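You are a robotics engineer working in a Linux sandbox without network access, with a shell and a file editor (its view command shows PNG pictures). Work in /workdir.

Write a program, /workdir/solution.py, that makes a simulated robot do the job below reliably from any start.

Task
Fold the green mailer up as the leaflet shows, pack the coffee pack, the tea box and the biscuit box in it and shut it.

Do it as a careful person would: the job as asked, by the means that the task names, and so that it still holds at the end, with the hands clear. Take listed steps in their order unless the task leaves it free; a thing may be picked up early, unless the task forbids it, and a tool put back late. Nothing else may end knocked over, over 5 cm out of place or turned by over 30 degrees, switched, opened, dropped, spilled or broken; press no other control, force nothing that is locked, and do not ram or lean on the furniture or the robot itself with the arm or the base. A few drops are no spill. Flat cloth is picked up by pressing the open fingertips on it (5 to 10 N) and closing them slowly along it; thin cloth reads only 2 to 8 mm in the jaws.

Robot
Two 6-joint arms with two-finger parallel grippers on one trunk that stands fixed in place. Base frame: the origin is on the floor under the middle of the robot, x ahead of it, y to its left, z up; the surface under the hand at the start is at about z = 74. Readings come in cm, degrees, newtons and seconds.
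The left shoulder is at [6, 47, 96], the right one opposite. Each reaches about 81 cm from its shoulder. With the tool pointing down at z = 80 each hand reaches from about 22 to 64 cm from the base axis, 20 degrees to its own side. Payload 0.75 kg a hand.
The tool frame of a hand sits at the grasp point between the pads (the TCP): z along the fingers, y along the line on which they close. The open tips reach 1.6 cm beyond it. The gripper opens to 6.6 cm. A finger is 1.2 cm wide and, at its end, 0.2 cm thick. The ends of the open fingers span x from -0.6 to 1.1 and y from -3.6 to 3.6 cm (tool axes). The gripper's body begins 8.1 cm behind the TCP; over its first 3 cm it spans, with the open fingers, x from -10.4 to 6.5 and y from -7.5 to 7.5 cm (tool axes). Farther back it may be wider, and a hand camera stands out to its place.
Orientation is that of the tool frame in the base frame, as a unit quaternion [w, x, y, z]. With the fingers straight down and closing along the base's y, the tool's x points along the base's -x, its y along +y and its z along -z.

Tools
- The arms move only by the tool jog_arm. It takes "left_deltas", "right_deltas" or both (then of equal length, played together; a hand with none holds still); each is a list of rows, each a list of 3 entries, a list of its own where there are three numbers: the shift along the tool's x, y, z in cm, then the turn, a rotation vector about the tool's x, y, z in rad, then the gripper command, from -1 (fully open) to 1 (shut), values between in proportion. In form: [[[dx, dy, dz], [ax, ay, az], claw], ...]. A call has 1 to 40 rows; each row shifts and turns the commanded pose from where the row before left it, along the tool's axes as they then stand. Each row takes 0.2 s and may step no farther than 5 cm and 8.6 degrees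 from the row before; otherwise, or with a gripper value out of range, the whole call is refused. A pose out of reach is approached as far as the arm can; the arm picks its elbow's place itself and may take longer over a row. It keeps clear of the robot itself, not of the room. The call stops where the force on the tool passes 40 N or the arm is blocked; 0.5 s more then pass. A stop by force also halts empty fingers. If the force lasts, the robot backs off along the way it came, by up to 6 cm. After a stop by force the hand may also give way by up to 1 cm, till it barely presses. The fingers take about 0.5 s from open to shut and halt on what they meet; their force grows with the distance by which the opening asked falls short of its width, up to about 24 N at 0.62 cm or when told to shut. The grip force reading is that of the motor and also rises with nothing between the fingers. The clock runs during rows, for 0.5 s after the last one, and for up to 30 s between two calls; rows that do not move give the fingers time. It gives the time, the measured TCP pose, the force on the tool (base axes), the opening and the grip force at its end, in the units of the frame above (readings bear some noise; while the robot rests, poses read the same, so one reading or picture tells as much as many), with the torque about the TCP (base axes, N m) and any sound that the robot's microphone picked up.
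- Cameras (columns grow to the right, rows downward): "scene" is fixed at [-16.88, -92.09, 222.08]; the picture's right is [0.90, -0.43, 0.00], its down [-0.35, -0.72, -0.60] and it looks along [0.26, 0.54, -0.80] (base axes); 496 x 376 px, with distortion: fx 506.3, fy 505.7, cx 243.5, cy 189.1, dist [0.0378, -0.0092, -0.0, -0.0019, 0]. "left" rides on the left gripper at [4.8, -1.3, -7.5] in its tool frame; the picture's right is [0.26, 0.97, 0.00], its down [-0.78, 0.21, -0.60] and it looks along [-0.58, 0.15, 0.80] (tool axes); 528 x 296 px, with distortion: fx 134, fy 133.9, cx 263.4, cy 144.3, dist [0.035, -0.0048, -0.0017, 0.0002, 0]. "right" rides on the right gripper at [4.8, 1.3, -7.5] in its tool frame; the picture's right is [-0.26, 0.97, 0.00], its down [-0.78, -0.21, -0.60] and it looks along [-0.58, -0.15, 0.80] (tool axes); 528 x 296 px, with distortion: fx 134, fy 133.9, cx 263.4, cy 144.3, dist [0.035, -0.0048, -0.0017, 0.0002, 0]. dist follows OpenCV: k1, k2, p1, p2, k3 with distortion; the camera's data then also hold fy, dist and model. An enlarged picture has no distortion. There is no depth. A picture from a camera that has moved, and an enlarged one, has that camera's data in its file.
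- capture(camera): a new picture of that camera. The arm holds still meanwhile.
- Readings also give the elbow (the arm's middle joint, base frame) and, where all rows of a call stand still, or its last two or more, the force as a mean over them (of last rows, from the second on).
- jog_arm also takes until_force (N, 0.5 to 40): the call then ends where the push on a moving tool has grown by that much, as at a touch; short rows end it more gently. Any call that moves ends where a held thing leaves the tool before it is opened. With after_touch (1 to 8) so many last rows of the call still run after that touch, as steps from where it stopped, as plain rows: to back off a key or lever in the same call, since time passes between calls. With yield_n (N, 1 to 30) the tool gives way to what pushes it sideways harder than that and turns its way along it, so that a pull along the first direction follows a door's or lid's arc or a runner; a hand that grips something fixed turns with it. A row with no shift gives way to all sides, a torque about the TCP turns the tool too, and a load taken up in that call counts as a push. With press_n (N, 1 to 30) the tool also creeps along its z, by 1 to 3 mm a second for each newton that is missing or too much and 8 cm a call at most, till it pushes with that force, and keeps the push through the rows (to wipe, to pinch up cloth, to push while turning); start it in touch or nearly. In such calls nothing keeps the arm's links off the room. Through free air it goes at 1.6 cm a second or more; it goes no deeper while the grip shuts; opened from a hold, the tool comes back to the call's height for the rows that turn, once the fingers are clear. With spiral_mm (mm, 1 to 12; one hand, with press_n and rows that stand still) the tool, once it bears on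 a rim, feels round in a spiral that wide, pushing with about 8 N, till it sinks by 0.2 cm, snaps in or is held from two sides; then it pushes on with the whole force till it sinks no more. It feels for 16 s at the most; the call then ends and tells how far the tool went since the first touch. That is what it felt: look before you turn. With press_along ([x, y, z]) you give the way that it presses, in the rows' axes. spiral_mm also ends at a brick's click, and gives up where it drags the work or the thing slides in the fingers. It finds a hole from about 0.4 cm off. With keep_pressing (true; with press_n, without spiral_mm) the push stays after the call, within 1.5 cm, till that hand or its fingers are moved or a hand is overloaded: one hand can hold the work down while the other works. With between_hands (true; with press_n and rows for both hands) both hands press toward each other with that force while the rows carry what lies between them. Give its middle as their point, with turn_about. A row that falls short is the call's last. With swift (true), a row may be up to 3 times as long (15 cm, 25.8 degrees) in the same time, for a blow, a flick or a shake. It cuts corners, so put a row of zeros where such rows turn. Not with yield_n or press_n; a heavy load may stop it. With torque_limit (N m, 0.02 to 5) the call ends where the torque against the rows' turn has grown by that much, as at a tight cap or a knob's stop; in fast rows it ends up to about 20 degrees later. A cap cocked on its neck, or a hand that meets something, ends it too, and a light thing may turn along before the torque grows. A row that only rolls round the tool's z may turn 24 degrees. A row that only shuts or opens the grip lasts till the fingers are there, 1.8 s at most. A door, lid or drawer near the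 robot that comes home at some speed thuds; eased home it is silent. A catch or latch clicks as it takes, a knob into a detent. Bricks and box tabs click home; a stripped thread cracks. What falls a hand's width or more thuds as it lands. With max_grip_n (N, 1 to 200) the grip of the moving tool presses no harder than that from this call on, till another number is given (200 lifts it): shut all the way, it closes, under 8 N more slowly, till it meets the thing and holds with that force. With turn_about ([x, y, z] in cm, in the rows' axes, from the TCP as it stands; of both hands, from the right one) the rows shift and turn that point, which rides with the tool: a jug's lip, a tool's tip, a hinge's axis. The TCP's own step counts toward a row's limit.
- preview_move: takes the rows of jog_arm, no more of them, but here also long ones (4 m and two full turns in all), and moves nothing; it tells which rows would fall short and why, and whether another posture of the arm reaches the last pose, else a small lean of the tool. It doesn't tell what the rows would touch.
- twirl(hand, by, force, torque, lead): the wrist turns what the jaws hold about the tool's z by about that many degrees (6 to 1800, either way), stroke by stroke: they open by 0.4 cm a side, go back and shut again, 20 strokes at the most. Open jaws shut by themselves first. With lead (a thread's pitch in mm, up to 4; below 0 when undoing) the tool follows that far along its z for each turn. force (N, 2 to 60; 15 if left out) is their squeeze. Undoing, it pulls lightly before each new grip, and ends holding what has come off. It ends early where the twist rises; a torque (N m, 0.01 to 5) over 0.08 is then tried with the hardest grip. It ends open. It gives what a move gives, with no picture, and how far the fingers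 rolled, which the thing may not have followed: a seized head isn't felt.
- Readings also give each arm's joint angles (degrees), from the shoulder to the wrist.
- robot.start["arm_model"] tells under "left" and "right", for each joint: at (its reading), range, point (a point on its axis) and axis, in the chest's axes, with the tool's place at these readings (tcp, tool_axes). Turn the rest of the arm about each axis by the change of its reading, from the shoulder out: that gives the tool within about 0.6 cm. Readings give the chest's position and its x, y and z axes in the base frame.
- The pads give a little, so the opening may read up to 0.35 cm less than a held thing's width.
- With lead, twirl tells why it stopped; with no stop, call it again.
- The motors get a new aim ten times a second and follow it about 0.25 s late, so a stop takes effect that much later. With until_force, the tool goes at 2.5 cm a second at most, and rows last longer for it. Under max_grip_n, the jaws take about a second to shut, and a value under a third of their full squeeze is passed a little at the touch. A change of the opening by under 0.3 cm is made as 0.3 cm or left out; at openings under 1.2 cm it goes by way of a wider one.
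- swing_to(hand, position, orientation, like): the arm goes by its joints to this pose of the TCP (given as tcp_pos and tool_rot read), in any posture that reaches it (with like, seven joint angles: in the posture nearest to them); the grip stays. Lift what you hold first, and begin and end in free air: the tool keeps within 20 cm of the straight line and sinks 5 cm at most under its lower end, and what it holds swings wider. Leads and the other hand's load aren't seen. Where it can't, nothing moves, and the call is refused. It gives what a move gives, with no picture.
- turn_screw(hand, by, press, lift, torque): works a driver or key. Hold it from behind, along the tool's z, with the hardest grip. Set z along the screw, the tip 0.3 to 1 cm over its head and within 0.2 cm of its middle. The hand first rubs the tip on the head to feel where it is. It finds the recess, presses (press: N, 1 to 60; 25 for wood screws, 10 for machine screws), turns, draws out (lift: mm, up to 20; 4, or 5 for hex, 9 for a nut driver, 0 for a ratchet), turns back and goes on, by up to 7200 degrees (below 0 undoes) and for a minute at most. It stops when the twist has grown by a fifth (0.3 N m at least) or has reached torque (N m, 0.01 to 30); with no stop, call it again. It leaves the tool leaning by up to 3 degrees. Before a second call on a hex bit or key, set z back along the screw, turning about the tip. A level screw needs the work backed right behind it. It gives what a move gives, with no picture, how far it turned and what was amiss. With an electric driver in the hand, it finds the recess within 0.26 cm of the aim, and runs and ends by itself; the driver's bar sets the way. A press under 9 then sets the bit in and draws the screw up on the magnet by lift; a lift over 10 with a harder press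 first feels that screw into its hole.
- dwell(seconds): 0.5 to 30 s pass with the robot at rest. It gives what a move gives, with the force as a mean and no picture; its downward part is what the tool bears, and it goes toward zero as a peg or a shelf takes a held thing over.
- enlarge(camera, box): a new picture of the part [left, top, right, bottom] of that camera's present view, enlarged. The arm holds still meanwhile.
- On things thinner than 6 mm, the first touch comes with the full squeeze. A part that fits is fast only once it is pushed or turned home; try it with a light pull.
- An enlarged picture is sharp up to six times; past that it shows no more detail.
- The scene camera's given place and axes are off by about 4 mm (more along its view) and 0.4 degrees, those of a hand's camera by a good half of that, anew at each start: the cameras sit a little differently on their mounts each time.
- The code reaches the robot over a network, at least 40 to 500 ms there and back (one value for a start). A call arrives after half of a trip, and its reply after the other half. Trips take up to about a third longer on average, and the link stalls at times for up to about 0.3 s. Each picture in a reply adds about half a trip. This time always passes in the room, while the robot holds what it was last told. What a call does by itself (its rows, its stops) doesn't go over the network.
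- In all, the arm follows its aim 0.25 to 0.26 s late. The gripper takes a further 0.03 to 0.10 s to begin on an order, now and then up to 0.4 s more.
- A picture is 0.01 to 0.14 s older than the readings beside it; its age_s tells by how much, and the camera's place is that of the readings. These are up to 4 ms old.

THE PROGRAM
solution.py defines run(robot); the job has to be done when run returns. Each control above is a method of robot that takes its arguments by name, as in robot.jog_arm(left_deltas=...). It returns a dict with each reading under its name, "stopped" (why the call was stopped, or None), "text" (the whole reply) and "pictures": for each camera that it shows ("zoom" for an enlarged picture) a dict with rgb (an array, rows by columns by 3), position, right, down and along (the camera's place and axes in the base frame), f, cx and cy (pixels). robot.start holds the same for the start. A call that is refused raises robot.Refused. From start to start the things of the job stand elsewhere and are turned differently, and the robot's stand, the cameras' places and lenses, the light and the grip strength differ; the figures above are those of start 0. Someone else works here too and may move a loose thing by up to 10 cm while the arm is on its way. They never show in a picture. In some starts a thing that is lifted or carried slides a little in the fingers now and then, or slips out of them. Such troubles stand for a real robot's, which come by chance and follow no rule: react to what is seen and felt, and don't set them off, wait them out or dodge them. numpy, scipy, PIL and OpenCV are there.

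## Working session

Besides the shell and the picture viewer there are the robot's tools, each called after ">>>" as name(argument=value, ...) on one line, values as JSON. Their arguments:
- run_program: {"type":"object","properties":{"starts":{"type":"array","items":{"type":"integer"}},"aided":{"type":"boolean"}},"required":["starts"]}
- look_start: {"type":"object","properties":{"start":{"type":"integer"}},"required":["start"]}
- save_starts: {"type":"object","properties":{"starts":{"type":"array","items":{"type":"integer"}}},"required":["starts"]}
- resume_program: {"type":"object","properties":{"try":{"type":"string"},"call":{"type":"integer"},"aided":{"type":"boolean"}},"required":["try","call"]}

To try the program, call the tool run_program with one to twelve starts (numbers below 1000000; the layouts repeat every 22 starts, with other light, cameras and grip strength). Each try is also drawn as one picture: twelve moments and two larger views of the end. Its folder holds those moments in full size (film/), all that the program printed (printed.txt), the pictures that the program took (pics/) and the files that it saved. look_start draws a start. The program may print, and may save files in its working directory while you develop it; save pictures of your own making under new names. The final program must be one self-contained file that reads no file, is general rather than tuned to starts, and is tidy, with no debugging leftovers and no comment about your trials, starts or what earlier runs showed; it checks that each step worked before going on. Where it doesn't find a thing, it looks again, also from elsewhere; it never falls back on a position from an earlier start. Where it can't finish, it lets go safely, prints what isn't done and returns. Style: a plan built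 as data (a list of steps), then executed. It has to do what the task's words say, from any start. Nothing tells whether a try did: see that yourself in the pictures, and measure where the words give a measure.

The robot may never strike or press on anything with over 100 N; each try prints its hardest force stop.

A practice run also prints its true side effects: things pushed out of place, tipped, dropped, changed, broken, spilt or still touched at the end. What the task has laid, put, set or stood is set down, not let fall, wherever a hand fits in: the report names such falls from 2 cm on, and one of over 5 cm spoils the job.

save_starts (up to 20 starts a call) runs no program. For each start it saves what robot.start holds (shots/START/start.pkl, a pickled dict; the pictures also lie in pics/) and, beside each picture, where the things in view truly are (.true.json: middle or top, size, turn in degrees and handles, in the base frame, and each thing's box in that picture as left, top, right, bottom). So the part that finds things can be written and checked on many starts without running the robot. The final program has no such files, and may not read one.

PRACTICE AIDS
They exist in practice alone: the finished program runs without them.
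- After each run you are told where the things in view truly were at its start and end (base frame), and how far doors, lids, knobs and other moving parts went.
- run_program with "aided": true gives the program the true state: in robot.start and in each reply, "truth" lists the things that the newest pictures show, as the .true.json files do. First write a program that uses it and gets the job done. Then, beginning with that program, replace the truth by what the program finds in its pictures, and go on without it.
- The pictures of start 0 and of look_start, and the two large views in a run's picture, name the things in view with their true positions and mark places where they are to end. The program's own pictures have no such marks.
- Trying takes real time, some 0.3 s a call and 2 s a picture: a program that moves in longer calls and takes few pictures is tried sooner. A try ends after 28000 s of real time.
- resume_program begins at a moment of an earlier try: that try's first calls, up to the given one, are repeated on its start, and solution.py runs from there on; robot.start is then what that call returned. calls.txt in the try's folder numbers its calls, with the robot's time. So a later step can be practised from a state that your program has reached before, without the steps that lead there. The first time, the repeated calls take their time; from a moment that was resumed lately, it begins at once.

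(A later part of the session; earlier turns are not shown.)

```bash
cd /workdir && ls && cat src/a_core.py
```

```text
__pycache__
e.py
e_bw.py
env.py
fr3.py
last.sh
mk.sh
mont.py
old
pics
runs
shots
show.sh
solution.py
src
start0
t1.py
t2.py
v
viz.py
"""Folds a roll-end mailer from its flat blank, packs three goods in it and shuts it.

Lengths are in cm and angles in degrees. The box frame has its origin on the table under the
middle of the mailer's floor: u runs toward the lid, v to the left, w up.
"""
from collections import namedtuple

import cv2
import numpy as np
from scipy.ndimage import map_coordinates
from scipy.optimize import least_squares
from scipy.spatial import ConvexHull
from scipy.spatial.transform import Rotation

TABLE = 74.0
HANDS = ('left', 'right')
SIDE = {'left': 1, 'right': -1}
OTHER = {'left': 'right', 'right': 'left'}
OPEN, SHUT = -1.0, 1.0
X, Y, Z = np.eye(3)


class Trouble(Exception):
    """A step did not go as planned."""


# ---------------------------------------------------------------- geometry

def vec(*a):
    return np.array(a, float)


def unit(v):
    return np.asarray(v, float) / np.linalg.norm(v)


def cos(deg):
    return np.cos(np.radians(deg))


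def sin(deg):
    return np.sin(np.radians(deg))


def turn(axis, deg):
    """Matrix of a turn about an axis."""
    return cv2.Rodrigues(unit(axis) * np.radians(deg))[0]


def turn_by(degs):
    """Matrix of a rotation vector given in degrees."""
    return cv2.Rodrigues(np.radians(np.asarray(degs, float)))[0]


def rotvec(R):
    return Rotation.from_matrix(R).as_rotvec()


def lean(toward, deg, spin=0.0):
    """Fingers down, the wrist leaning by deg toward an azimuth, then rolled by spin.

    With no spin the jaws close level and the hand's camera is on the lower side."""
    d = vec(cos(toward), sin(toward), 0)
    z = -d * sin(deg) - Z * cos(deg)
    x = d * cos(deg) - Z * sin(deg)
    return np.column_stack([x, np.cross(z, x), z]) @ turn(Z, spin)


# push is the force, in newtons and base axes, that the fingertips are to exert on what they touch.
Pose = namedtuple('Pose', 'p R grip push', defaults=[np.zeros(3)])


def jaw_gap(grip):
    return 3.3 * (1 - grip)


def fingertip(grip=SHUT, finger=0):
    return vec(0.2, finger * (jaw_gap(grip) / 2 + 0.1), 1.6)


def grip_for(gap):
    return float(np.clip(1 - gap / 3.3, OPEN, SHUT))


# ---------------------------------------------------------------- arms

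class Arm:
    """Kinematics of one arm, with the errors that part its true pose from its readings."""

    UPPER, FORE, HAND, CRANK = 30.59, 30.0, 20.0, 11.31
    LOW = vec(-170, -100, 5, -170, -100, -172)
    HIGH = vec(170, 68, 172, 170, 122, 172)
    TOOL = np.array([[0, 0, 1.0], [0, 1, 0], [-1, 0, 0]])
    GIVE = vec(0.38, 0.2, 0.2, 0.45, 0.3, 0.8)  # degrees for one N m
    # Spread of the errors: joint zeros, stand's tilt, stand's place, camera's turn, camera's place.
    SPREAD = vec(1, 1.2, 1.2, 3, 2.5, 2.5, .3, .3, .3, .3, .15, .25, .25, .25, .22, .15, .25)

    def __init__(self, name):
        self.name = name
        self.mirror = np.diag([1.0, -SIDE[name], 1.0])
        self.shoulder = vec(6, 47 * SIDE[name], 96)
        self.errors = np.zeros(17)
        self.lag = Lag()

    def links(self, q):
        """Elbow, wrist, tool place and tool axes for joint angles."""
        rise, dip = 90 - q[1] - self.CRANK, q[1] + q[2] - 90
        out = vec(cos(q[0]), sin(q[0]), 0)
        elbow = self.UPPER * (out * cos(rise) + Z * sin(rise))
        wrist = elbow + self.FORE * (out * cos(dip) - Z * sin(dip))
        R = turn(Z, q[0]) @ turn(Y, dip) @ turn(X, q[3]) @ turn(Y, q[4]) @ turn(X, q[5]) @ self.TOOL
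        m, s = self.mirror, self.shoulder
        return s + m @ elbow, s + m @ wrist, s + m @ (wrist + self.HAND * R[:, 2]), m @ R @ m

    def read_pose(self, q):
        return self.links(q)[2:]

    def true_pose(self, q, errors=None):
        e = self.errors if errors is None else errors
        p, R = self.read_pose(q + e[:6])
        tilt = turn_by([e[6], e[7], 0])
        return self.shoulder + tilt @ (p - self.shoulder) + e[8:11], tilt @ R

    def joints_for(self, p, R, near=None):
        """The readings at which the tool truly has this pose; None if there are none."""
        e, m = self.errors, self.mirror
        tilt = turn_by([e[6], e[7], 0]).T
        R = m @ tilt @ R @ m
        d = m @ tilt @ (p - e[8:11] - self.shoulder) - self.HAND * R[:, 2]
        reach, far = np.hypot(d[0], d[1]), np.linalg.norm(d)
        if far > self.UPPER + self.FORE - 0.1:
            return None
        swing = np.degrees(np.arctan2(d[1], d[0]))
        rise = np.degrees(np.arctan2(d[2], reach)
                          + np.arccos((self.UPPER ** 2 + far ** 2 - self.FORE ** 2) / (2 * self.UPPER * far)))
        dip = np.degrees(np.arctan2(self.UPPER * sin(rise) - d[2], reach - self.UPPER * cos(rise)))
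        M = (turn(Z, swing) @ turn(Y, dip)).T @ R @ self.TOOL.T
        a, b, c = np.degrees([np.arctan2(M[1, 0], -M[2, 0]), np.arccos(np.clip(M[0, 0], -1, 1)),
                              np.arctan2(M[0, 1], M[0, 2])])
        wrists = [vec(a, b, c), vec(a % 360 - 180, -b, c % 360 - 180)]
        if near is None:
            wrist = min(wrists, key=lambda w: abs(w[0]))
        else:
            wrists = [w + 360 * np.round((near[3:] - w) / 360) for w in wrists]
            wrist = min(wrists, key=lambda w: np.abs(w - near[3:]).sum())
        shoulder = 90 - rise - self.CRANK
        q = np.r_[swing, shoulder, dip + 90 - shoulder, wrist] - e[:6]
        return q if (q > self.LOW).all() and (q < self.HIGH).all() else None

    def strain(self, q, push):
        """How far the joints' aim must lie beyond q for the fingertips to exert a force."""
        if not push.any():
            return np.zeros(6)
        work = [push @ (p + R @ fingertip()) for p, R in map(self.read_pose, [q, *(q + 0.01 * np.eye(6))])]
        return self.GIVE * (np.array(work[1:]) - work[0]) / np.radians(0.01) / 100

    def load(self, q):
        """Rough share of its full weight that each joint bears."""
        dip = q[1] + q[2] - 90
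        hand = self.mirror @ self.links(q)[3][:, 2]
        out, across = vec(cos(q[0]), sin(q[0]), 0), vec(-sin(q[0]), cos(q[0]), 0)
        elbow = 0.75 * cos(dip) + 0.25 * hand @ out
        return vec(0, 0.55 * sin(q[1] + self.CRANK) + 0.5 * elbow, elbow,
                   hand @ across * cos(dip), hand @ out * cos(q[3]), 0)


class Lag:
    """How far each joint comes to rest off its aim, by its load and the way it last went."""

    GUESS = np.array([[0, 0, -.15, 0], [.1, .5, -.5, -.5], [0, 0, -.45, 0],
                      [0, 0, -.2, 0], [0, 0, -.2, 0], [0, 0, -.3, 0]])
    TRUST = vec(0.3, 0.15, 0.5, 0.5)

    def __init__(self):
        self.weight = np.tile(np.diag(self.TRUST), (6, 1, 1))
        self.moment = self.GUESS * self.TRUST
        self.gain = self.GUESS.copy()

    @staticmethod
    def terms(load, way):
        return np.column_stack([np.ones(6), load, way, way * load])

    def expect(self, load, way):
        return (self.terms(load, way) * self.gain).sum(1)

    def learn(self, load, way, found):
        t = self.terms(load, way)
        self.weight += t[:, :, None] * t[:, None, :]
        self.moment += t * found[:, None]
        self.gain = np.linalg.solve(self.weight, self.moment[:, :, None])[:, :, 0]


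class Rig:
    """Moves the hands along true paths, making up for the arms' errors and friction."""

    ROWS = 40

    def __init__(self, robot):
        self.robot = robot
        self.arms = {h: Arm(h) for h in HANDS}
        self.now = robot.start
        self.aim, self.goal, self.push, self.way, self.turned_at = {}, {}, {}, {}, {}
        self.grip = {h: OPEN for h in HANDS}
        for h in HANDS:
            self.adopt(h)

    def call(self, name, **args):
        reply = getattr(self.robot, name)(**args)
        if 'left_joint angles' in reply:
            self.now = reply
        return reply

    def joints(self, hand):
        return np.delete(np.array(self.now[hand + '_joint angles'], float), 2)

    def pose(self, hand):
        """Where the tool truly is."""
        return Pose(*self.arms[hand].true_pose(self.joints(hand)), self.grip[hand])

    def target(self, hand):
        """Where the tool was last sent."""
        return Pose(*self.arms[hand].true_pose(self.goal[hand]), self.grip[hand])

    def force(self, hand):
        return np.array(self.now[hand + '_ft_force'], float)

    def gap(self, hand):
        return self.now[hand + '_grip_width']

    def adopt(self, hand):
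        """Takes the pose that is read as the pose that is commanded."""
        q = self.joints(hand)
        self.aim[hand], self.goal[hand] = self.arms[hand].read_pose(q), q
        self.push[hand], self.way[hand], self.turned_at[hand] = np.zeros(3), np.zeros(6), q

    def swing(self, hand, pose):
        """Sends a hand to a pose in free air by an absolute command."""
        arm = self.arms[hand]
        q = arm.joints_for(pose.p, pose.R)
        if q is None:
            raise Trouble(f'the {hand} hand cannot reach {np.round(pose.p)}')
        p, R = arm.read_pose(q)
        reply = self.call('swing_to', hand=hand, position=p.tolist(), like=np.insert(q, 2, 0).tolist(),
                          orientation=np.roll(Rotation.from_matrix(R).as_quat(), 1).tolist())
        self.adopt(hand)
        if reply['stopped']:
            raise Trouble(f"the {hand} arm was stopped: {reply['stopped']}")
        self.aim[hand], self.goal[hand] = (p, R), q

    def move(self, paths, step=3.0, turn_step=6.0, rest=0, by_joints=False):
        """Takes each hand through its poses, in straight lines or evenly by its joints."""
        paths = {h: [w] if isinstance(w, Pose) else list(w) for h, w in paths.items()}
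        tracks = {h: [(self.goal[h], self.grip[h], self.push[h])] for h in paths}
        for i in range(max(map(len, paths.values()))):
            ends = {h: w[min(i, len(w) - 1)] for h, w in paths.items()}
            legs = {h: self.leg(h, tracks[h][-1][0], ends[h], by_joints) for h in paths}
            count = 1
            for h, leg in legs.items():
                count = max(count, np.linalg.norm(ends[h].push - tracks[h][-1][2]) / 4)
                poses = [self.arms[h].read_pose(q) for q in leg(12)]
                for (p, R), (p1, R1) in zip(poses, poses[1:]):
                    count = max(count, 12 * np.linalg.norm(p1 - p) / step,
                                12 * np.degrees(np.linalg.norm(rotvec(R.T @ R1))) / turn_step)
            count = int(np.ceil(count - 1e-3))
            for h, leg in legs.items():
                pushes = np.linspace(tracks[h][-1][2], ends[h].push, count + 1)
                tracks[h] += [(q, ends[h].grip, push) for q, push in zip(leg(count), pushes)][1:]
        self.play({h: t[1:] + t[-1:] * rest for h, t in tracks.items()})

    def leg(self, hand, q0, end, by_joints):
        """A function that gives the joint angles at so many even steps of a leg."""
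        arm = self.arms[hand]

        def solve(p, R, near):
            q = arm.joints_for(p, R, near)
            if q is None:
                raise Trouble(f'the {hand} hand cannot reach {np.round(p)}')
            return q

        def straight(count):
            p0, R0 = arm.true_pose(q0)
            spin, qs = np.degrees(rotvec(R0.T @ end.R)), [q0]
            for t in np.linspace(0, 1, count + 1)[1:]:
                qs.append(solve(p0 + (end.p - p0) * t, R0 @ turn_by(spin * t), qs[-1]))
            return qs

        if by_joints:
            return lambda count: list(np.linspace(q0, solve(end.p, end.R, None), count + 1))
        return straight

    def row(self, hand, goal, grip, push):
        """The row that takes a hand's joints on to their goal."""
        arm = self.arms[hand]
        q = goal + arm.strain(goal, push)
        went = q - self.turned_at[hand]
        moved = np.abs(went) > 0.1
        self.way[hand] = np.where(moved, np.sign(went), self.way[hand])
        self.turned_at[hand] = q - np.clip(went, -0.1, 0.1)
        p0, R0 = self.aim[hand]
        p, R = arm.read_pose(q - arm.lag.expect(arm.load(q), self.way[hand]))
        shift, spin = R0.T @ (p - p0), rotvec(R0.T @ R)
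        shift *= min(1, 4.95 / (np.linalg.norm(shift) + 1e-9))
        spin *= min(1, np.radians(8.5) / (np.linalg.norm(spin) + 1e-9))
        self.aim[hand] = p0 + R0 @ shift, R0 @ turn_by(np.degrees(spin))
        self.goal[hand], self.grip[hand], self.push[hand] = goal, grip, push
        return [shift.tolist(), spin.tolist(), float(grip)]

    def play(self, tracks):
        for first in range(0, len(next(iter(tracks.values()))), self.ROWS):
            rows = {h + '_deltas': [self.row(h, *r) for r in t[first:first + self.ROWS]]
                    for h, t in tracks.items()}
            reply = self.call('jog_arm', **rows)
            if reply['stopped']:
                for h in HANDS:
                    self.adopt(h)
                raise Trouble(f"an arm was stopped: {reply['stopped']}")

    def learn(self, hand):
        """Notes how far a hand at rest in free air is off its aim."""
        arm, goal = self.arms[hand], self.goal[hand]
        load, way = arm.load(goal), self.way[hand]
        arm.lag.learn(load, way, self.joints(hand) - goal + arm.lag.expect(load, way))
```

```bash
cd /workdir && cat src/b_box.py src/c_see.py src/d_skill.py
```

```text
# ---------------------------------------------------------------- the mailer

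CARD = 0.3
Panel = namedtuple('Panel', 'parent pivot axis outline')


def blank_panels():
    """The panels of the flat blank, each with the crease on which it hangs."""
    def both(half):
        return np.array(half + [(u, -v) for u, v in half[::-1]])

    notch = [(-12.45 + 1.07 * cos(a), 1.07 * sin(a)) for a in (15, 45, 70, 90)]
    corner = [(27.75 + 2.3 * sin(a), 6.45 + 2.3 * cos(a)) for a in (0, 22, 45, 68, 90)]
    ear = np.array([(6.45, 10.02), (6.47, 15.33), (6.87, 15.7), (10.65, 15.7), (11.95, 13.2), (12.13, 10.02)])
    wing = np.array([(12.65, 9.25), (12.82, 10.08), (13.25, 10.92), (14.02, 11.92), (14.8, 12.58),
                     (16.12, 13.58), (17.7, 14.55), (21.87, 14.55), (23.72, 9.25)])
    outer = np.array([(-6.28, 10.3), (-6.28, 16.65), (6.28, 16.65), (6.28, 10.3)])
    top = np.array([(-5.85, 16.65), (-5.83, 17.32), (5.83, 17.32), (5.85, 16.65)])
    inner = np.array([(-5.83, 17.32), (-5.58, 23.42), (5.58, 23.42), (5.83, 17.32)])
    panels = {
        'floor': Panel(None, None, None, both([(-6.15, 10.3), (6.15, 10.3)])),
        'front wall': Panel('floor', (-6.15, 0), Y, both(notch + [(-12.45, 10.02), (-6.15, 10.02)])),
        'back wall': Panel('floor', (6.15, 0), -Y, both([(6.15, 10.02), (12.45, 10.02)])),
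        'lid': Panel('back wall', (12.45, 0), -Y, both([(12.45, 9.25), (24.42, 9.25)])),
        'flap': Panel('lid', (24.42, 0), -Y, both([(24.42, 8.75)] + corner)),
    }
    for side, s in SIDE.items():
        panels[side + ' front ear'] = Panel('front wall', (0, s * 10.0), s * X, ear * (-1, s))
        panels[side + ' back ear'] = Panel('back wall', (0, s * 10.0), s * X, ear * (1, s))
        panels[side + ' wing'] = Panel('lid', (0, s * 9.18), s * X, wing * (1, s))
        panels[side + ' outer wall'] = Panel('floor', (0, s * 10.32), s * X, outer * (1, s))
        panels[side + ' wall top'] = Panel(side + ' outer wall', (0, s * 16.62), s * X, top * (1, s))
        panels[side + ' inner wall'] = Panel(side + ' wall top', (0, s * 17.32), s * X, inner * (1, s))
    return panels


PANELS = blank_panels()


class Mailer:
    """Where the mailer lies and how far each of its creases is folded."""

    def __init__(self, x, y, yaw, folds=None):
        self.place = vec(x, y, yaw)
        self.origin, self.R = vec(x, y, TABLE), turn(Z, yaw)
        self.folds = {**dict.fromkeys(PANELS, 0.0), **(folds or {})}

    def but(self, folds):
        return Mailer(*self.place, {**self.folds, **folds})

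    def point(self, *uvw):
        return self.origin + self.R @ vec(*uvw)

    def local(self, p):
        return (p - self.origin) @ self.R

    def frames(self):
        """For each panel, the turn and shift from the flat blank to the base frame."""
        frames = {}
        for name, panel in PANELS.items():
            if panel.parent is None:
                frames[name] = self.R, self.origin
                continue
            R, pivot = turn(panel.axis, self.folds[name]), vec(*panel.pivot, CARD / 2)
            R0, t0 = frames[panel.parent]
            frames[name] = R0 @ R, t0 + R0 @ (pivot - R @ pivot)
        return frames

    def pose(self, uvw, R, grip=SHUT, finger=0, push=(0, 0, 0)):
        """The tool pose that puts a fingertip at a point, point and axes in the box frame.

        finger is 1 or -1 for the finger on that side of the tool's y, 0 for the middle."""
        R = self.R @ R
        return Pose(self.point(*uvw) - R @ fingertip(grip, finger), R, grip, self.R @ vec(*push))


# ---------------------------------------------------------------- pictures

class View:
    """A picture with the place and axes (right, down, along) of its camera."""

    def __init__(self, picture, arm=None, q=None):
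        self.rgb = np.asarray(picture['rgb'], np.float32)
        self.focus = vec(picture['f'], picture.get('fy', picture['f']))
        self.centre = vec(picture['cx'], picture['cy'])
        self.dist = np.zeros(5) if picture.get('dist') is None else np.array(picture['dist'], float)
        self.given = (np.array(picture['position'], float),
                      np.column_stack([picture[k] for k in ('right', 'down', 'along')]).astype(float))
        self.arm, self.q = arm, q
        self.camera = self.given
        if arm:
            p, R = arm.read_pose(q)
            self.mount = R.T @ (self.given[0] - p), R.T @ self.given[1]
            self.camera = self.on_hand(arm.errors)

    def on_hand(self, errors):
        """The camera's true place and axes, for given errors of the arm that bears it."""
        p, R = self.arm.true_pose(self.q, errors)
        return p + R @ (self.mount[0] + errors[14:17]), R @ turn_by(errors[11:14]) @ self.mount[1]

    def nudged(self, by):
        return self.camera[0] + by[:3], turn_by(by[3:]) @ self.camera[1]

    def project(self, points, camera=None):
        origin, axes = camera or self.camera
        d = (points - origin) @ axes
        depth = np.maximum(d[..., 2], 1e-3)
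        x, y = d[..., 0] / depth, d[..., 1] / depth
        k1, k2, p1, p2, k3 = self.dist
        r2 = np.minimum(x * x + y * y, 6.0)
        s = 1 + r2 * (k1 + r2 * (k2 + r2 * k3))
        bent = np.stack([x * s + 2 * p1 * x * y + p2 * (r2 + 2 * x * x),
                         y * s + p1 * (r2 + 2 * y * y) + 2 * p2 * x * y], -1)
        return bent * self.focus + self.centre

    def colours(self, pixels):
        """Colours at pixel positions; black outside the picture."""
        at = [pixels[..., 1], pixels[..., 0]]
        return np.stack([map_coordinates(self.rgb[..., c], at, order=1) for c in range(3)], -1)


def is_green(rgb):
    return rgb[..., 1] - np.maximum(rgb[..., 0], rgb[..., 2]) > 0.11 * (rgb[..., 1] + 12)


def panel_edges(spacing=0.5):
    """Points along the panels' outlines: panel number, place and outward direction in the blank."""
    samples = []
    for i, panel in enumerate(PANELS.values()):
        middle = panel.outline.mean(0)
        for a, b in zip(panel.outline, np.roll(panel.outline, -1, 0)):
            out = unit([b[1] - a[1], a[0] - b[0]])
            out *= np.sign(out @ (a - middle))
            count = max(1, int(np.linalg.norm(b - a) / spacing))
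            samples += [(i, *(a + (b - a) * t), *out) for t in (np.arange(count) + 0.5) / count]
    samples = np.array(samples)
    flat = np.zeros((len(samples), 1))
    return samples[:, 0].astype(int), np.hstack([samples[:, 1:3], flat]), np.hstack([samples[:, 3:], flat])


EDGE_PANEL, EDGE_AT, EDGE_OUT = panel_edges()
HULLS = [ConvexHull(panel.outline).equations for panel in PANELS.values()]
Match = namedtuple('Match', 'panel at pixel normal')


def placed(frames, panel, at):
    """Points of the flat blank, carried along by their panels."""
    turns, shifts = map(np.array, zip(*frames.values()))
    return np.einsum('nij,nj->ni', turns[panel], at) + shifts[panel]


def first_hit(frames, origin, rays):
    """Along each ray, the number of the first panel that it meets (-1: none) and how far it is."""
    which, far = np.full(len(rays), -1), np.full(len(rays), np.inf)
    for i, ((R, t), hull) in enumerate(zip(frames.values(), HULLS)):
        o, d = (origin - t) @ R, rays @ R
        s = (CARD / 2 - o[2]) / np.where(np.abs(d[:, 2]) < 1e-9, 1e-9, d[:, 2])
        meets = ((o[:2] + s[:, None] * d[:, :2]) @ hull[:, :2].T + hull[:, 2]).max(1) < 0.1
        meets &= (s > 0) & (s < far)
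        which[meets], far[meets] = i, s[meets]
    return which, far


def silhouette(view, mailer, camera):
    """The edge points that stand out against the room: panel, place, pixel and outward normal."""
    frames, origin = mailer.frames(), camera[0]
    middle = EDGE_AT + Z * CARD / 2
    points = placed(frames, EDGE_PANEL, middle)
    out, along, up = (placed(frames, EDGE_PANEL, middle + d) - points for d in (EDGE_OUT, np.cross(EDGE_OUT, Z), Z))
    rays = points - origin
    far = np.linalg.norm(rays, axis=1, keepdims=True)
    beside = np.cross(along, rays)
    beside *= np.sign((beside * out).sum(1, keepdims=True)) / np.linalg.norm(beside, axis=1, keepdims=True)
    free = rays @ camera[1][:, 2] > 0.4 * far[:, 0]
    for gap in (0.25, 0.25 + 2.5 * far / view.focus[0]):
        free &= first_hit(frames, origin, rays + beside * gap)[0] < 0
    face = np.sign((beside * up).sum(1, keepdims=True)) * CARD / 2
    points, at = (points + face * up)[free], (middle + face * Z)[free]
    pixel = view.project(points, camera)
    run = view.project(points + 0.05 * along[free], camera) - pixel
    normal = run[:, ::-1] * (1, -1) / (np.linalg.norm(run, axis=1, keepdims=True) + 1e-9)
    normal *= np.sign(((view.project(points + 0.05 * beside[free], camera) - pixel) * normal).sum(1, keepdims=True))
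    return Match(EDGE_PANEL[free], at, pixel, normal)


def match_edges(view, mailer, reach, camera=None):
    """Finds where the green ends within so many pixels of the mailer's silhouette."""
    guess = silhouette(view, mailer, camera or view.camera)
    steps = np.arange(-reach - 3, reach + 3.01, 0.5)
    colours = view.colours(guess.pixel[:, None] + steps[None, :, None] * guess.normal[:, None])
    found, offsets = [], []
    for i, (g, c) in enumerate(zip(is_green(colours), colours)):
        ends = [k for k in np.flatnonzero(g[:-1] & ~g[1:]) if 6 <= k < len(g) - 7
                and g[k - 5:k].all() and not g[k + 2:k + 7].any() and c[k + 6].sum() > 1.25 * c[k - 5].sum()]
        if ends:
            k = min(ends, key=lambda k: abs(steps[k]))
            rise = c[k + 6] - c[k - 5]
            share = np.clip((c[k - 5:k + 7] - c[k - 5]) @ rise / (rise @ rise), 0, 1)
            found.append(i)
            offsets.append(steps[k + 6] - 0.5 * (share.sum() - 0.5))
    panel, at, pixel, normal = (a[np.array(found, int)] for a in guess)
    return Match(panel, at, pixel + normal * np.reshape(offsets, (-1, 1)), normal)


def misfit(view, frames, match, camera=None):
    return ((view.project(placed(frames, match.panel, match.at), camera) - match.pixel) * match.normal).sum(1)


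def tamed(errors, scale):
    """Errors with the weight of the large ones cut down."""
    return np.sign(errors) * scale * np.sqrt(np.log1p((errors / scale) ** 2))


def find_blank(views):
    """Searches the table for the flat blank; gives it with the share of it that shows green."""
    cell = 0.5
    xs, ys = np.arange(-20, 100, cell), np.arange(-65, 65, cell)
    grid = np.stack(np.meshgrid(xs, ys, [TABLE + CARD], indexing='ij'), -1)[:, :, 0]
    evidence = np.zeros(grid.shape[:2], np.float32)
    for view in views:
        rgb = view.colours(view.project(grid))
        evidence += np.where(is_green(rgb), 1.0, np.where(rgb.sum(-1) > 330, -1.0, 0.0))
    evidence, best = np.clip(evidence, -1, 1), (-np.inf, None)
    for yaw in range(-180, 180, 3):
        shape = np.zeros((129, 129), np.float32)
        for panel in PANELS.values():
            cells = panel.outline @ turn(Z, yaw)[:2, :2].T / cell + 64
            cv2.fillPoly(shape, [np.round(cells[:, ::-1]).astype(np.int32)], 1.0)
        area = shape.sum()
        shape -= 0.6 * (cv2.dilate(shape, np.ones((9, 9))) - shape)
        score = cv2.matchTemplate(evidence, shape, cv2.TM_CCORR) / area
        i, j = np.unravel_index(score.argmax(), score.shape)
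        if score[i, j] > best[0]:
            best = score[i, j], Mailer(xs[i + 64], ys[j + 64], yaw)
    return best[1], best[0]


def calibrate(arms, views, mailer):
    """Fits both arms' errors and the blank's place to pictures of the flat blank."""
    def unpack(x):
        return Mailer(*x[:3]), {h: x[3 + 17 * i:20 + 17 * i] for i, h in enumerate(HANDS)}

    def residuals(x):
        m, errors = unpack(x)
        frames = m.frames()
        edges = [misfit(v, frames, match, v.on_hand(errors[v.arm.name])) for v, match in zip(views, matches)]
        return np.concatenate([tamed(0.5 * np.concatenate(edges), scale), (x[:3] - mailer.place) / 3] + [errors[h] / Arm.SPREAD for h in HANDS])

    x = np.concatenate([mailer.place] + [arms[h].errors for h in HANDS])
    for reach, scale in ((18, 3.0), (12, 1.5), (6, 0.7), (3, 0.4), (2, 0.3)):
        m, errors = unpack(x)
        matches = [match_edges(v, m, reach, v.on_hand(errors[v.arm.name])) for v in views]
        x = least_squares(residuals, x, method='lm', max_nfev=8 * len(x), xtol=1e-4, ftol=1e-4).x
    m, errors = unpack(x)
    for h in HANDS:
        arms[h].errors = errors[h]
    for v in views:
        v.camera = v.on_hand(v.arm.errors)
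    return m, [misfit(v, m.frames(), match) for v, match in zip(views, matches)]


def fit_mailer(views, mailer, loose=None, spread=(1.0, 1.0, 3.0), reaches=(12, 7, 4, 2)):
    """Fits the mailer's place, and the folds named in loose (name: spread), to pictures."""
    loose = loose or {}
    start = np.r_[mailer.place, [mailer.folds[n] for n in loose]]
    spread = np.r_[spread, list(loose.values())]

    def unpack(x):
        return Mailer(*x[:3], {**mailer.folds, **dict(zip(loose, x[3:]))})

    def residuals(x):
        frames = unpack(x).frames()
        edges = np.concatenate([misfit(v, frames, match) for v, match in zip(views, matches)])
        return np.r_[tamed(0.5 * edges, reach / 6), (x - start) / spread]

    x = start
    for reach in reaches:
        matches = [match_edges(v, unpack(x), reach) for v in views]
        x = least_squares(residuals, x, method='lm', xtol=1e-4, ftol=1e-4).x
    return unpack(x)


# ---------------------------------------------------------------- skills

DOWN = lean(180, 0)
SURVEY = [(44, 19, 100, 29, 30, -18), (31, 10, 120, 60, 35, 15), (46, 33, 73, 37, 45, -74),
          (23, 26, 95, 55, 51, -115), (55, 40, 48, 3, 80, -78), (45, 9, 114, 0, 50, 20),
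          (58, 32, 73, 4, 67, 10), (44, 24, 91, 10, 36, 86), (62, 20, 104, -35, 32, 115)]


def mirrored(hand, R):
    """Tool axes given for the left hand, for either hand."""
    m = np.diag([1.0, SIDE[hand], 1.0])
    return m @ R @ m


def parked(hand, grip=SHUT):
    return Pose(vec(25, 42 * SIDE[hand], 108), DOWN, grip)
```

```bash
cd /workdir && cat src/dev.py; echo ------; cat e.py; echo ------; cat viz.py; echo -----; cat env.py mk.sh show.sh last.sh
```

```text
import pickle, os, builtins, traceback, time
np.set_printoptions(precision=2,suppress=True,linewidth=200)
_log=open('log.txt','w')
def print(*a):
    _log.write(' '.join(str(v) for v in a)+'\n'); _log.flush()
ABBR={'green mailer '+k:k for k in PANELS}
for _s in HANDS: ABBR[f'green mailer {_s} lid wing']=_s+' wing'
ABBR['green mailer tuck flap']='flap'
def short(n): return ''.join(w[0] for w in n.split()).upper() if ' ' in n else n.upper()
class Dev(Rig):
    def __init__(s,robot):
        s.n=0; s.truth={}; s.seen=[]; s.npic=0; Rig.__init__(s,robot); s.note(robot.start)
    def note(s,r):
        if r.get('truth'):
            s.seen=[t['name'] for t in r['truth']]
            for t in r['truth']: s.truth[t['name']]=t
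    def call(s,name,**a):
        r=Rig.call(s,name,**a); s.n+=1; s.note(r)
        if 0: REC.append({h:(s.joints(h),s.goal[h],s.way[h],s.arms[h].lag.expect(s.arms[h].load(s.goal[h]),s.way[h]),r[h+'_ft_force'],r[h+'_torque']) for h in HANDS})
        extra=[l for l in r['text'].split('\n') if not l.startswith(('time:','left_','right_','chest','stop')) and 'joints allow' not in l]
        if extra and name in('jog_arm','swing_to','dwell'): print('  TEXT',s.n,extra)
        return r
    def mark(s,name,**more):
        d={k:v for k,v in s.__dict__.items() if k not in('robot','now','arms')}
        d['arms']={h:(a.errors,a.lag.__dict__) for h,a in s.arms.items()}; d['more']=more
        pickle.dump(d,open(f'state_{name}.pkl','wb')); print(f'MARK {name} call {s.n}')
    def load(s,path):
        d=pickle.load(open(path,'rb'))
        for h,(e,l) in d.pop('arms').items(): s.arms[h].errors=e; s.arms[h].lag.__dict__.update(l)
        s.__dict__.update(d); return d['more']
    def cap(s,c='scene'):
        r=s.call('capture',camera=c); p=r['pictures'][c]
        v=View(p) if c=='scene' else View(p,s.arms[c],s.joints(c))
        if c=='scene': s.scene={k:w for k,w in p.items() if k!='rgb'}
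        return v
    def zoom(s,P,rad):
        v=View({**s.scene,'rgb':np.zeros((2,2,3))}); q=v.project(np.asarray(P,float)); w=rad*v.focus[0]/np.linalg.norm(P-v.camera[0])
        b=[max(0,q[0]-w*1.32),max(0,q[1]-w),min(496,q[0]+w*1.32),min(376,q[1]+w)]
        return View(s.call('enlarge',camera='scene',box=[int(v) for v in b])['pictures']['zoom'])
    def see(s,m,cams=HANDS,tag=''):
        V=[]
        for c in cams: V.append(s.cap(c)); s.angles(tag+c[0])
        m=fit_mailer(V,m.but(s.folds())); print('    place',m.place)
        pickle.dump(([(v.rgb.astype(np.uint8),{k:w for k,w in v.__dict__.items() if k not in('rgb','arm')}) for v in V],m.place,m.folds),open(f'see_{s.n}.pkl','wb'))
        return m
    def folds(s): return {ABBR[n]:t['now'] for n,t in s.truth.items() if 'now' in t and n in ABBR}
    def angles(s,tag=''):
        o=''
        for n in s.seen:
            t=s.truth[n]
            if 'now' in t and abs(t['now']-s.__dict__.setdefault('said',{}).get(n,0))>0.9: o+=f" {short(ABBR.get(n,n))}={t['now']:.0f}"; s.said[n]=t['now']
            elif n=='green mailer': o=f" M={t['centre'][:2]} {t['yaw']+90:.0f}"+(f" TILT={t['tilt']}" if t['tilt'] else '')+o
        print('   ',tag,o)
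    def true_box(s):
        t=s.truth['green mailer']; return Mailer(*t['centre'][:2],t['yaw']+90,s.folds())
    def st(s,m,h,finger=0,tag=''):
        a,b=s.pose(h),s.target(h); o=fingertip(a.grip,finger)
        print(f"{tag} #{s.n} {h[0]} tip={m.local(a.p+a.R@o)} goal={m.local(b.p+b.R@o)} F={(s.force(h)@m.R).round(0)} w={s.gap(h)}")
REC=[]
def run(robot):
    try: main(Dev(robot))
    except Exception: print(traceback.format_exc()[-900:])
    pickle.dump(REC,open('rec.pkl','wb'))
------
def poke(x,m,h,at,out,r,top=45,N=12):
    """at: point on the crease (u,v); out: azimuth of the free edge"""
    d=vec(cos(out),sin(out),0); R=lean(out,22,-90*SIDE[h]); f=SIDE[h]; c=vec(*at,0)
    E=lambda rad,w,push=(0,0,0):m.pose(c+d*rad+Z*w,R,OPEN,f,push)
    r+=0.1
    x.move({h:E(r+.8,6)},by_joints=True)
    x.move({h:[E(r+.8,1),E(r+.8,0.05),E(r+.8,0.05,-2*Z)]},step=1.5,rest=1); x.st(m,h,f)
    x.move({h:[E(r,0.05,-2*Z),E(r,0.05,-N*d-2*Z)]},step=0.3,rest=1); x.st(m,h,f)
    x.move({h:[E(r*cos(t),0.15+r*sin(t),-N*(d*cos(t)+Z*sin(t))+2*(Z*cos(t)-d*sin(t))*(t>0)) for t in np.linspace(0,top,9)]},step=0.4,rest=1); x.st(m,h,f)
    x.move({h:[E(r*cos(top),0.15+r*sin(top)),E((r+1.5)*cos(top),0.15+(r+1.5)*sin(top)),E(r+2,6)]},step=1.5)
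def hold(x,m,h,u,v,R,F=20):
    x.move({h:m.pose((u,v,8),R)},by_joints=True)
    x.move({h:[m.pose((u,v,1.5),R),m.pose((u,v,.35),R),m.pose((u,v,.35),R,push=(0,0,-F))]},step=2,rest=1)
def release(x,h,up=8):
    t=x.target(h); x.move({h:[t,t._replace(p=t.p+Z*up)]})
def main(x):
    m=Mailer(*x.load('/workdir/runs/012_start5/state_drag.pkl')['m'])
    m=x.see(m)
    hold(x,m,'left',19.8,5,lean(90,20))
    poke(x,m,'right',(19.8,-9.18),-90,5.37)
    release(x,'left'); m=x.see(m)
    hold(x,m,'left',-1,5,lean(90,20))
    def F(th,v=-11.3,w=0.35):
        return m.pose(vec(6.15,0,.15)+turn(-Y,th)@(vec(19.8,v,w)-vec(6.15,0,.15)),lean(-90,58,90),OPEN,-1)
    x.move({'right':[F(0,-16,5),F(0,-16,1),F(0,-16)]},rest=1); x.st(m,'right',-1)
    x.move({'right':F(0)},step=1,rest=1); x.st(m,'right',-1); x.cap('right'); x.angles()
    for a,b in ((0,15),(15,40),(40,65)):
        x.move({'right':[F(t) for t in np.linspace(a,b,6)[1:]]},rest=1); x.st(m,'right',-1); x.cap('right'); x.angles(); x.cap('left'); x.angles()
    x.move({'right':[F(55),F(40),F(30),F(28,-18)]},rest=1); release(x,'left',10); m=x.see(m); x.cap(); x.angles()
    x.mark('bw1',m=m.place)
------
exec(open('/workdir/env.py').read())
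A=lambda *a: np.array(a,float)
ARMS={h:Arm(h) for h in HANDS}
from scipy.spatial import ConvexHull,cKDTree
from PIL import Image
import itertools
def boxpts(x,y,z): return np.array(list(itertools.product(x,y,z)),float)
def hand_parts(h,g):
    w=3.3*(1-g)/2; P={}
    for s in (1,-1):
        f=np.vstack([boxpts((-0.4,0.8),(w,w+0.2),(1.6,)),boxpts((-2.3,1.6),(w+0.1,w+2.55),(-3.5,)),boxpts((-2.9,2.6),(w+0.1,w+2.6),(-5,)),boxpts((-2,2),(w+.1,w+2.3),(-8.1,))])
        f[:,1]*=s; P['fing+' if s>0 else 'fing-']=f
    P['rail']=np.vstack([boxpts((-1.8,1.8),(-7.5,7.5),(-8.1,-10.3)),boxpts((-3.6,3.3),(-3,3),(-8.6,-10.3))])
    c=-1.3*SIDE[h]
    P['cam']=boxpts((3,6.5),(c-1.2,c+1.2),(-7.3,-9.7))
    P['body']=boxpts((-3.6,2.2),(-2.5,2.5),(-10.3,-13.5))
    P['d405']=np.vstack([boxpts((-10.4,),(-2.2,2.2),(-8.4,)),boxpts((-11.4,),(-2.2,2.2),(-10.6,)),boxpts((-6.5,),(-2.2,2.2),(-10.3,-13)),boxpts((-3.6,),(-1.5,1.5),(-11.5,-13.2))])
    P['wrist']=boxpts((-2.6,2.6),(-2.6,2.6),(-13.5,-22))
    return P
def surf(pts,d=0.4):
    H=ConvexHull(pts); o=[]
    for t in H.simplices:
        a,b,c=pts[t]; n=int(max(np.linalg.norm(a-b),np.linalg.norm(a-c),np.linalg.norm(b-c))/d)+1
        i,j=np.meshgrid(range(n+1),range(n+1)); m=i+j<=n
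        o.append(a+np.outer(i[m]/n,b-a)+np.outer(j[m]/n,c-a))
    o=np.vstack(o); _,k=np.unique(np.round(o/(d*0.6)),axis=0,return_index=True); return o[k]
_c={}
def hand_cloud(h,p,R,g):
    key=(h,round(g,2))
    if key not in _c: _c[key]={n:surf(v,0.25 if n.startswith('f') else 0.45) for n,v in hand_parts(h,g).items()}
    C={n:p+v@R.T for n,v in _c[key].items()}
    k=ARMS[h].joints_for(p,R)
    if k is not None:
        E,W=ARMS[h].links(k)[:2]; d=unit(W-E); y=unit(np.cross(d,Z)); F=np.column_stack([np.cross(y,d),y,d])
        if 'fa' not in _c: _c['fa']=surf(np.vstack([boxpts((-3,3),(-3.2,3.2),(-11,2)),boxpts((-1.8,1.8),(-1.8,1.8),(-30,))]),0.8)
        C['forearm']=W+_c['fa']@F.T
    return C,k
_pp={}
def panel_cloud(B,ang):
    T=B.but(ang).frames(); C={}
    for n,(par,piv,ax,poly) in PANELS.items():
        if n not in _pp:
            po=np.array(poly,np.float32); lo=po.min(0); hi=po.max(0)
            g=[(u,v,0.15) for u in np.linspace(lo[0],hi[0],int((hi[0]-lo[0])/.25)+2) for v in np.linspace(lo[1],hi[1],int((hi[1]-lo[1])/.25)+2) if cv2.pointPolygonTest(po,(float(u),float(v)),True)>-0.02]
            _pp[n]=np.array(g)
        R,t=T[n]; C[n]=_pp[n]@R.T+t
    return C
def check(B,ang,left=None,right=None,lim=1.5,tag='',out=True):
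    PC=panel_cloud(B,ang); trees={n:cKDTree(v) for n,v in PC.items()}
    H={}; msg=[]
    for h,t in (('left',left),('right',right)):
        if t is None: continue
        C,k=hand_cloud(h,*t[:3]); H[h]=C
        msg.append(f"{h[0]}:q={k.round(0) if k is not None else 'UNREACH'}")
        for n,c in C.items():
            if c[:,2].min()-74<lim and not n.startswith('f'): msg.append(f"{h[0]}.{n}-table {c[:,2].min()-74:.1f}")
            d=np.linalg.norm(np.maximum(0,np.stack([c[:,0]-17.2,c[:,2]-84.2],1)),axis=1).min()
            if d<lim: msg.append(f"{h[0]}.{n}-PLATE {d:.1f}")
            d=((62+ (c[:,2]-74)*0.68-c[:,0])*0.83).min()
            if d<lim+1: msg.append(f"{h[0]}.{n}-LEAFLET {d:.1f}")
            for m,tr in trees.items():
                d=tr.query(c,distance_upper_bound=lim+0.2)[0].min()-0.15
                if d<lim: msg.append(f"{h[0]}.{n}-{short(m)} {d:.1f}")
    if len(H)==2:
        best=(99,)
        for n,c in H['left'].items():
            tr=cKDTree(c)
            for m,e in H['right'].items():
                d=tr.query(e[::2],distance_upper_bound=12)[0].min()
                if d<best[0]: best=(round(float(d),1),n,m)
        msg.append(f"HH {best}")
    if out: print(tag,'; '.join(msg))
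    return PC,H
def draw(B,ang,left=None,right=None,views=((-90,0),(0,0),(180,90)),S=9,cen=None,size=(520,400),tag=''):
    PC,H=check(B,ang,left,right,out=False)
    pts=[];col=[]
    rs=np.random.RandomState(1)
    for n,c in PC.items(): pts.append(c); col.append(np.tile(A(40,140,70)+rs.uniform(-35,60,3),(len(c),1)))
    for h,C in H.items():
        for n,c in C.items(): pts.append(c); col.append(np.tile((A(200,70,70) if h=='right' else A(70,90,210))+rs.uniform(-45,45),(len(c),1)))
    pl=np.array([(17,y,z) for y in np.arange(-40,40,.5) for z in np.arange(79,84.1,.5)]); pts.append(pl); col.append(np.tile(A(90,90,90),(len(pl),1)))
    pts=np.vstack(pts);col=np.vstack(col).clip(0,255); ims=[]
    cen=B.point(0,0,9) if cen is None else cen
    for az,el in views:
        d=A(np.cos(np.radians(az))*np.cos(np.radians(el)),np.sin(np.radians(az))*np.cos(np.radians(el)),np.sin(np.radians(el)))
        r=A(-np.sin(np.radians(az)),np.cos(np.radians(az)),0); u=np.cross(d,r)
        q=pts-cen; x=(q@r*S+size[0]/2).astype(int); y=(size[1]/2-q@u*S).astype(int); z=q@d; o=np.argsort(z)
        im=np.full((size[1],size[0],3),255,np.uint8); dep=np.full(im.shape[:2],-99.)
        for dx in range(3):
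            for dy in range(3):
                xx=x[o]+dx-1;yy=y[o]+dy-1;m=(xx>=0)&(xx<size[0])&(yy>=0)&(yy<size[1])
                zz=z[o][m]; k=zz>dep[yy[m],xx[m]]
                im[yy[m][k],xx[m][k]]=col[o][m][k]; dep[yy[m][k],xx[m][k]]=zz[k]
        cv2.putText(im,f'{tag} az{az} el{el}',(3,12),0,0.4,(0,0,0)); ims.append(im)
    return np.hstack(ims)
def save(ims): Image.fromarray(np.vstack(ims)).save('/workdir/v/a.png')
-----
import sys
exec(''.join(open('/workdir/src/'+f).read() for f in ('a_core.py','b_box.py','c_see.py','d_skill.py','dev.py')).replace("_log=open('log.txt','w')","_log=sys.stdout"))
from PIL import Image
#!/bin/bash
cd /workdir; cat src/a_core.py src/b_box.py src/c_see.py src/d_skill.py src/dev.py "$@" > solution.py; python3 -m py_compile solution.py
#!/bin/bash
# usage: show.sh cols scale lastN
cd $(/workdir/last.sh); pwd; cut -c1-200 log.txt; tail -5 printed.txt | cut -c1-300; cd pics; python3 /workdir/mont.py ${1:-3} ${2:-1} $(ls *.png | grep -v ^000 | tail -n ${3:-9})
#!/bin/bash
ls -d /workdir/runs/* | tail -1
```

```bash
cd /workdir && ls v runs runs/017_start5 shots | head -100; cat runs/017_start5/log.txt
```

```text
runs:
002_start10
003_start5
004_start5
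005_start5
006_start5
007_start5
008_start5
009_start5
010_start5
011_start5
012_start5
013_start5
014_start5
015_start5
016_start5
017_start5

runs/017_start5:
calls.txt
film
film.png
log.txt
pics
printed.txt
rec.pkl
see_55.pkl
see_65.pkl
see_83.pkl
solution.py
state_bw1.pkl

shots:
0
1
10
11
12
13
14
15
16
17
18
19
2
3
4
5
6
7
8
9

v:
a.png
cal1.pkl
m.png
rect_raw.png
    l  M=[30.5, -2.2] 6
    r  M=[30.5, -2.2] 6
    place [30.74 -2.41  5.34]
 #59 r tip=[ 19.66 -15.63  -0.07] goal=[ 19.8  -15.45   0.05] F=[2. 0. 6.] w=6.57
 #60 r tip=[ 19.62 -14.69  -0.06] goal=[ 19.8  -14.65   0.05] F=[ -0. -13.   5.] w=6.61
 #61 r tip=[ 19.67 -12.9    4.  ] goal=[ 19.8  -13.05   4.02] F=[ 1. -7.  0.] w=6.61
    l  M=[30.5, -2.1] 6 RW=21
    r  M=[30.5, -2.1] 6
    place [30.72 -2.61  5.83]
 #68 r tip=[ 19.79 -16.15   0.41] goal=[ 19.8  -16.     0.35] F=[-8. -1.  4.] w=6.57
 #69 r tip=[ 19.79 -11.4    0.3 ] goal=[ 19.8  -11.3    0.35] F=[-9. -2.  2.] w=6.57
      M=[30.5, -2.1] 6
 #71 r tip=[ 19.31 -11.42   3.47] goal=[ 19.28 -11.3    3.88] F=[ 9.  3. -7.] w=6.61
      M=[30.5, -2.1] 6 RW=32 BW=9 LID=4
      M=[30.5, -2.1] 6
 #74 r tip=[ 16.51 -11.7    8.56] goal=[ 16.48 -11.3    9.08] F=[ 9.  1. -7.] w=6.61
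      M=[30.5, -2.1] 6 RW=43 BW=28 LID=8
      M=[30.5, -2.1] 6
 #77 r tip=[ 12.1  -11.75  12.2 ] goal=[ 11.74 -11.3   12.61] F=[10.  0. -6.] w=6.61
      M=[30.5, -2.1] 6 RW=46 BW=52
      M=[30.5, -2.1] 6
    l  M=[30.5, -2.1] 6 RW=23 BW=18 LID=0
    r  M=[30.5, -2.1] 6
    place [30.87 -2.67  5.44]
      M=[30.5, -2.1] 6
MARK bw1 call 84
```

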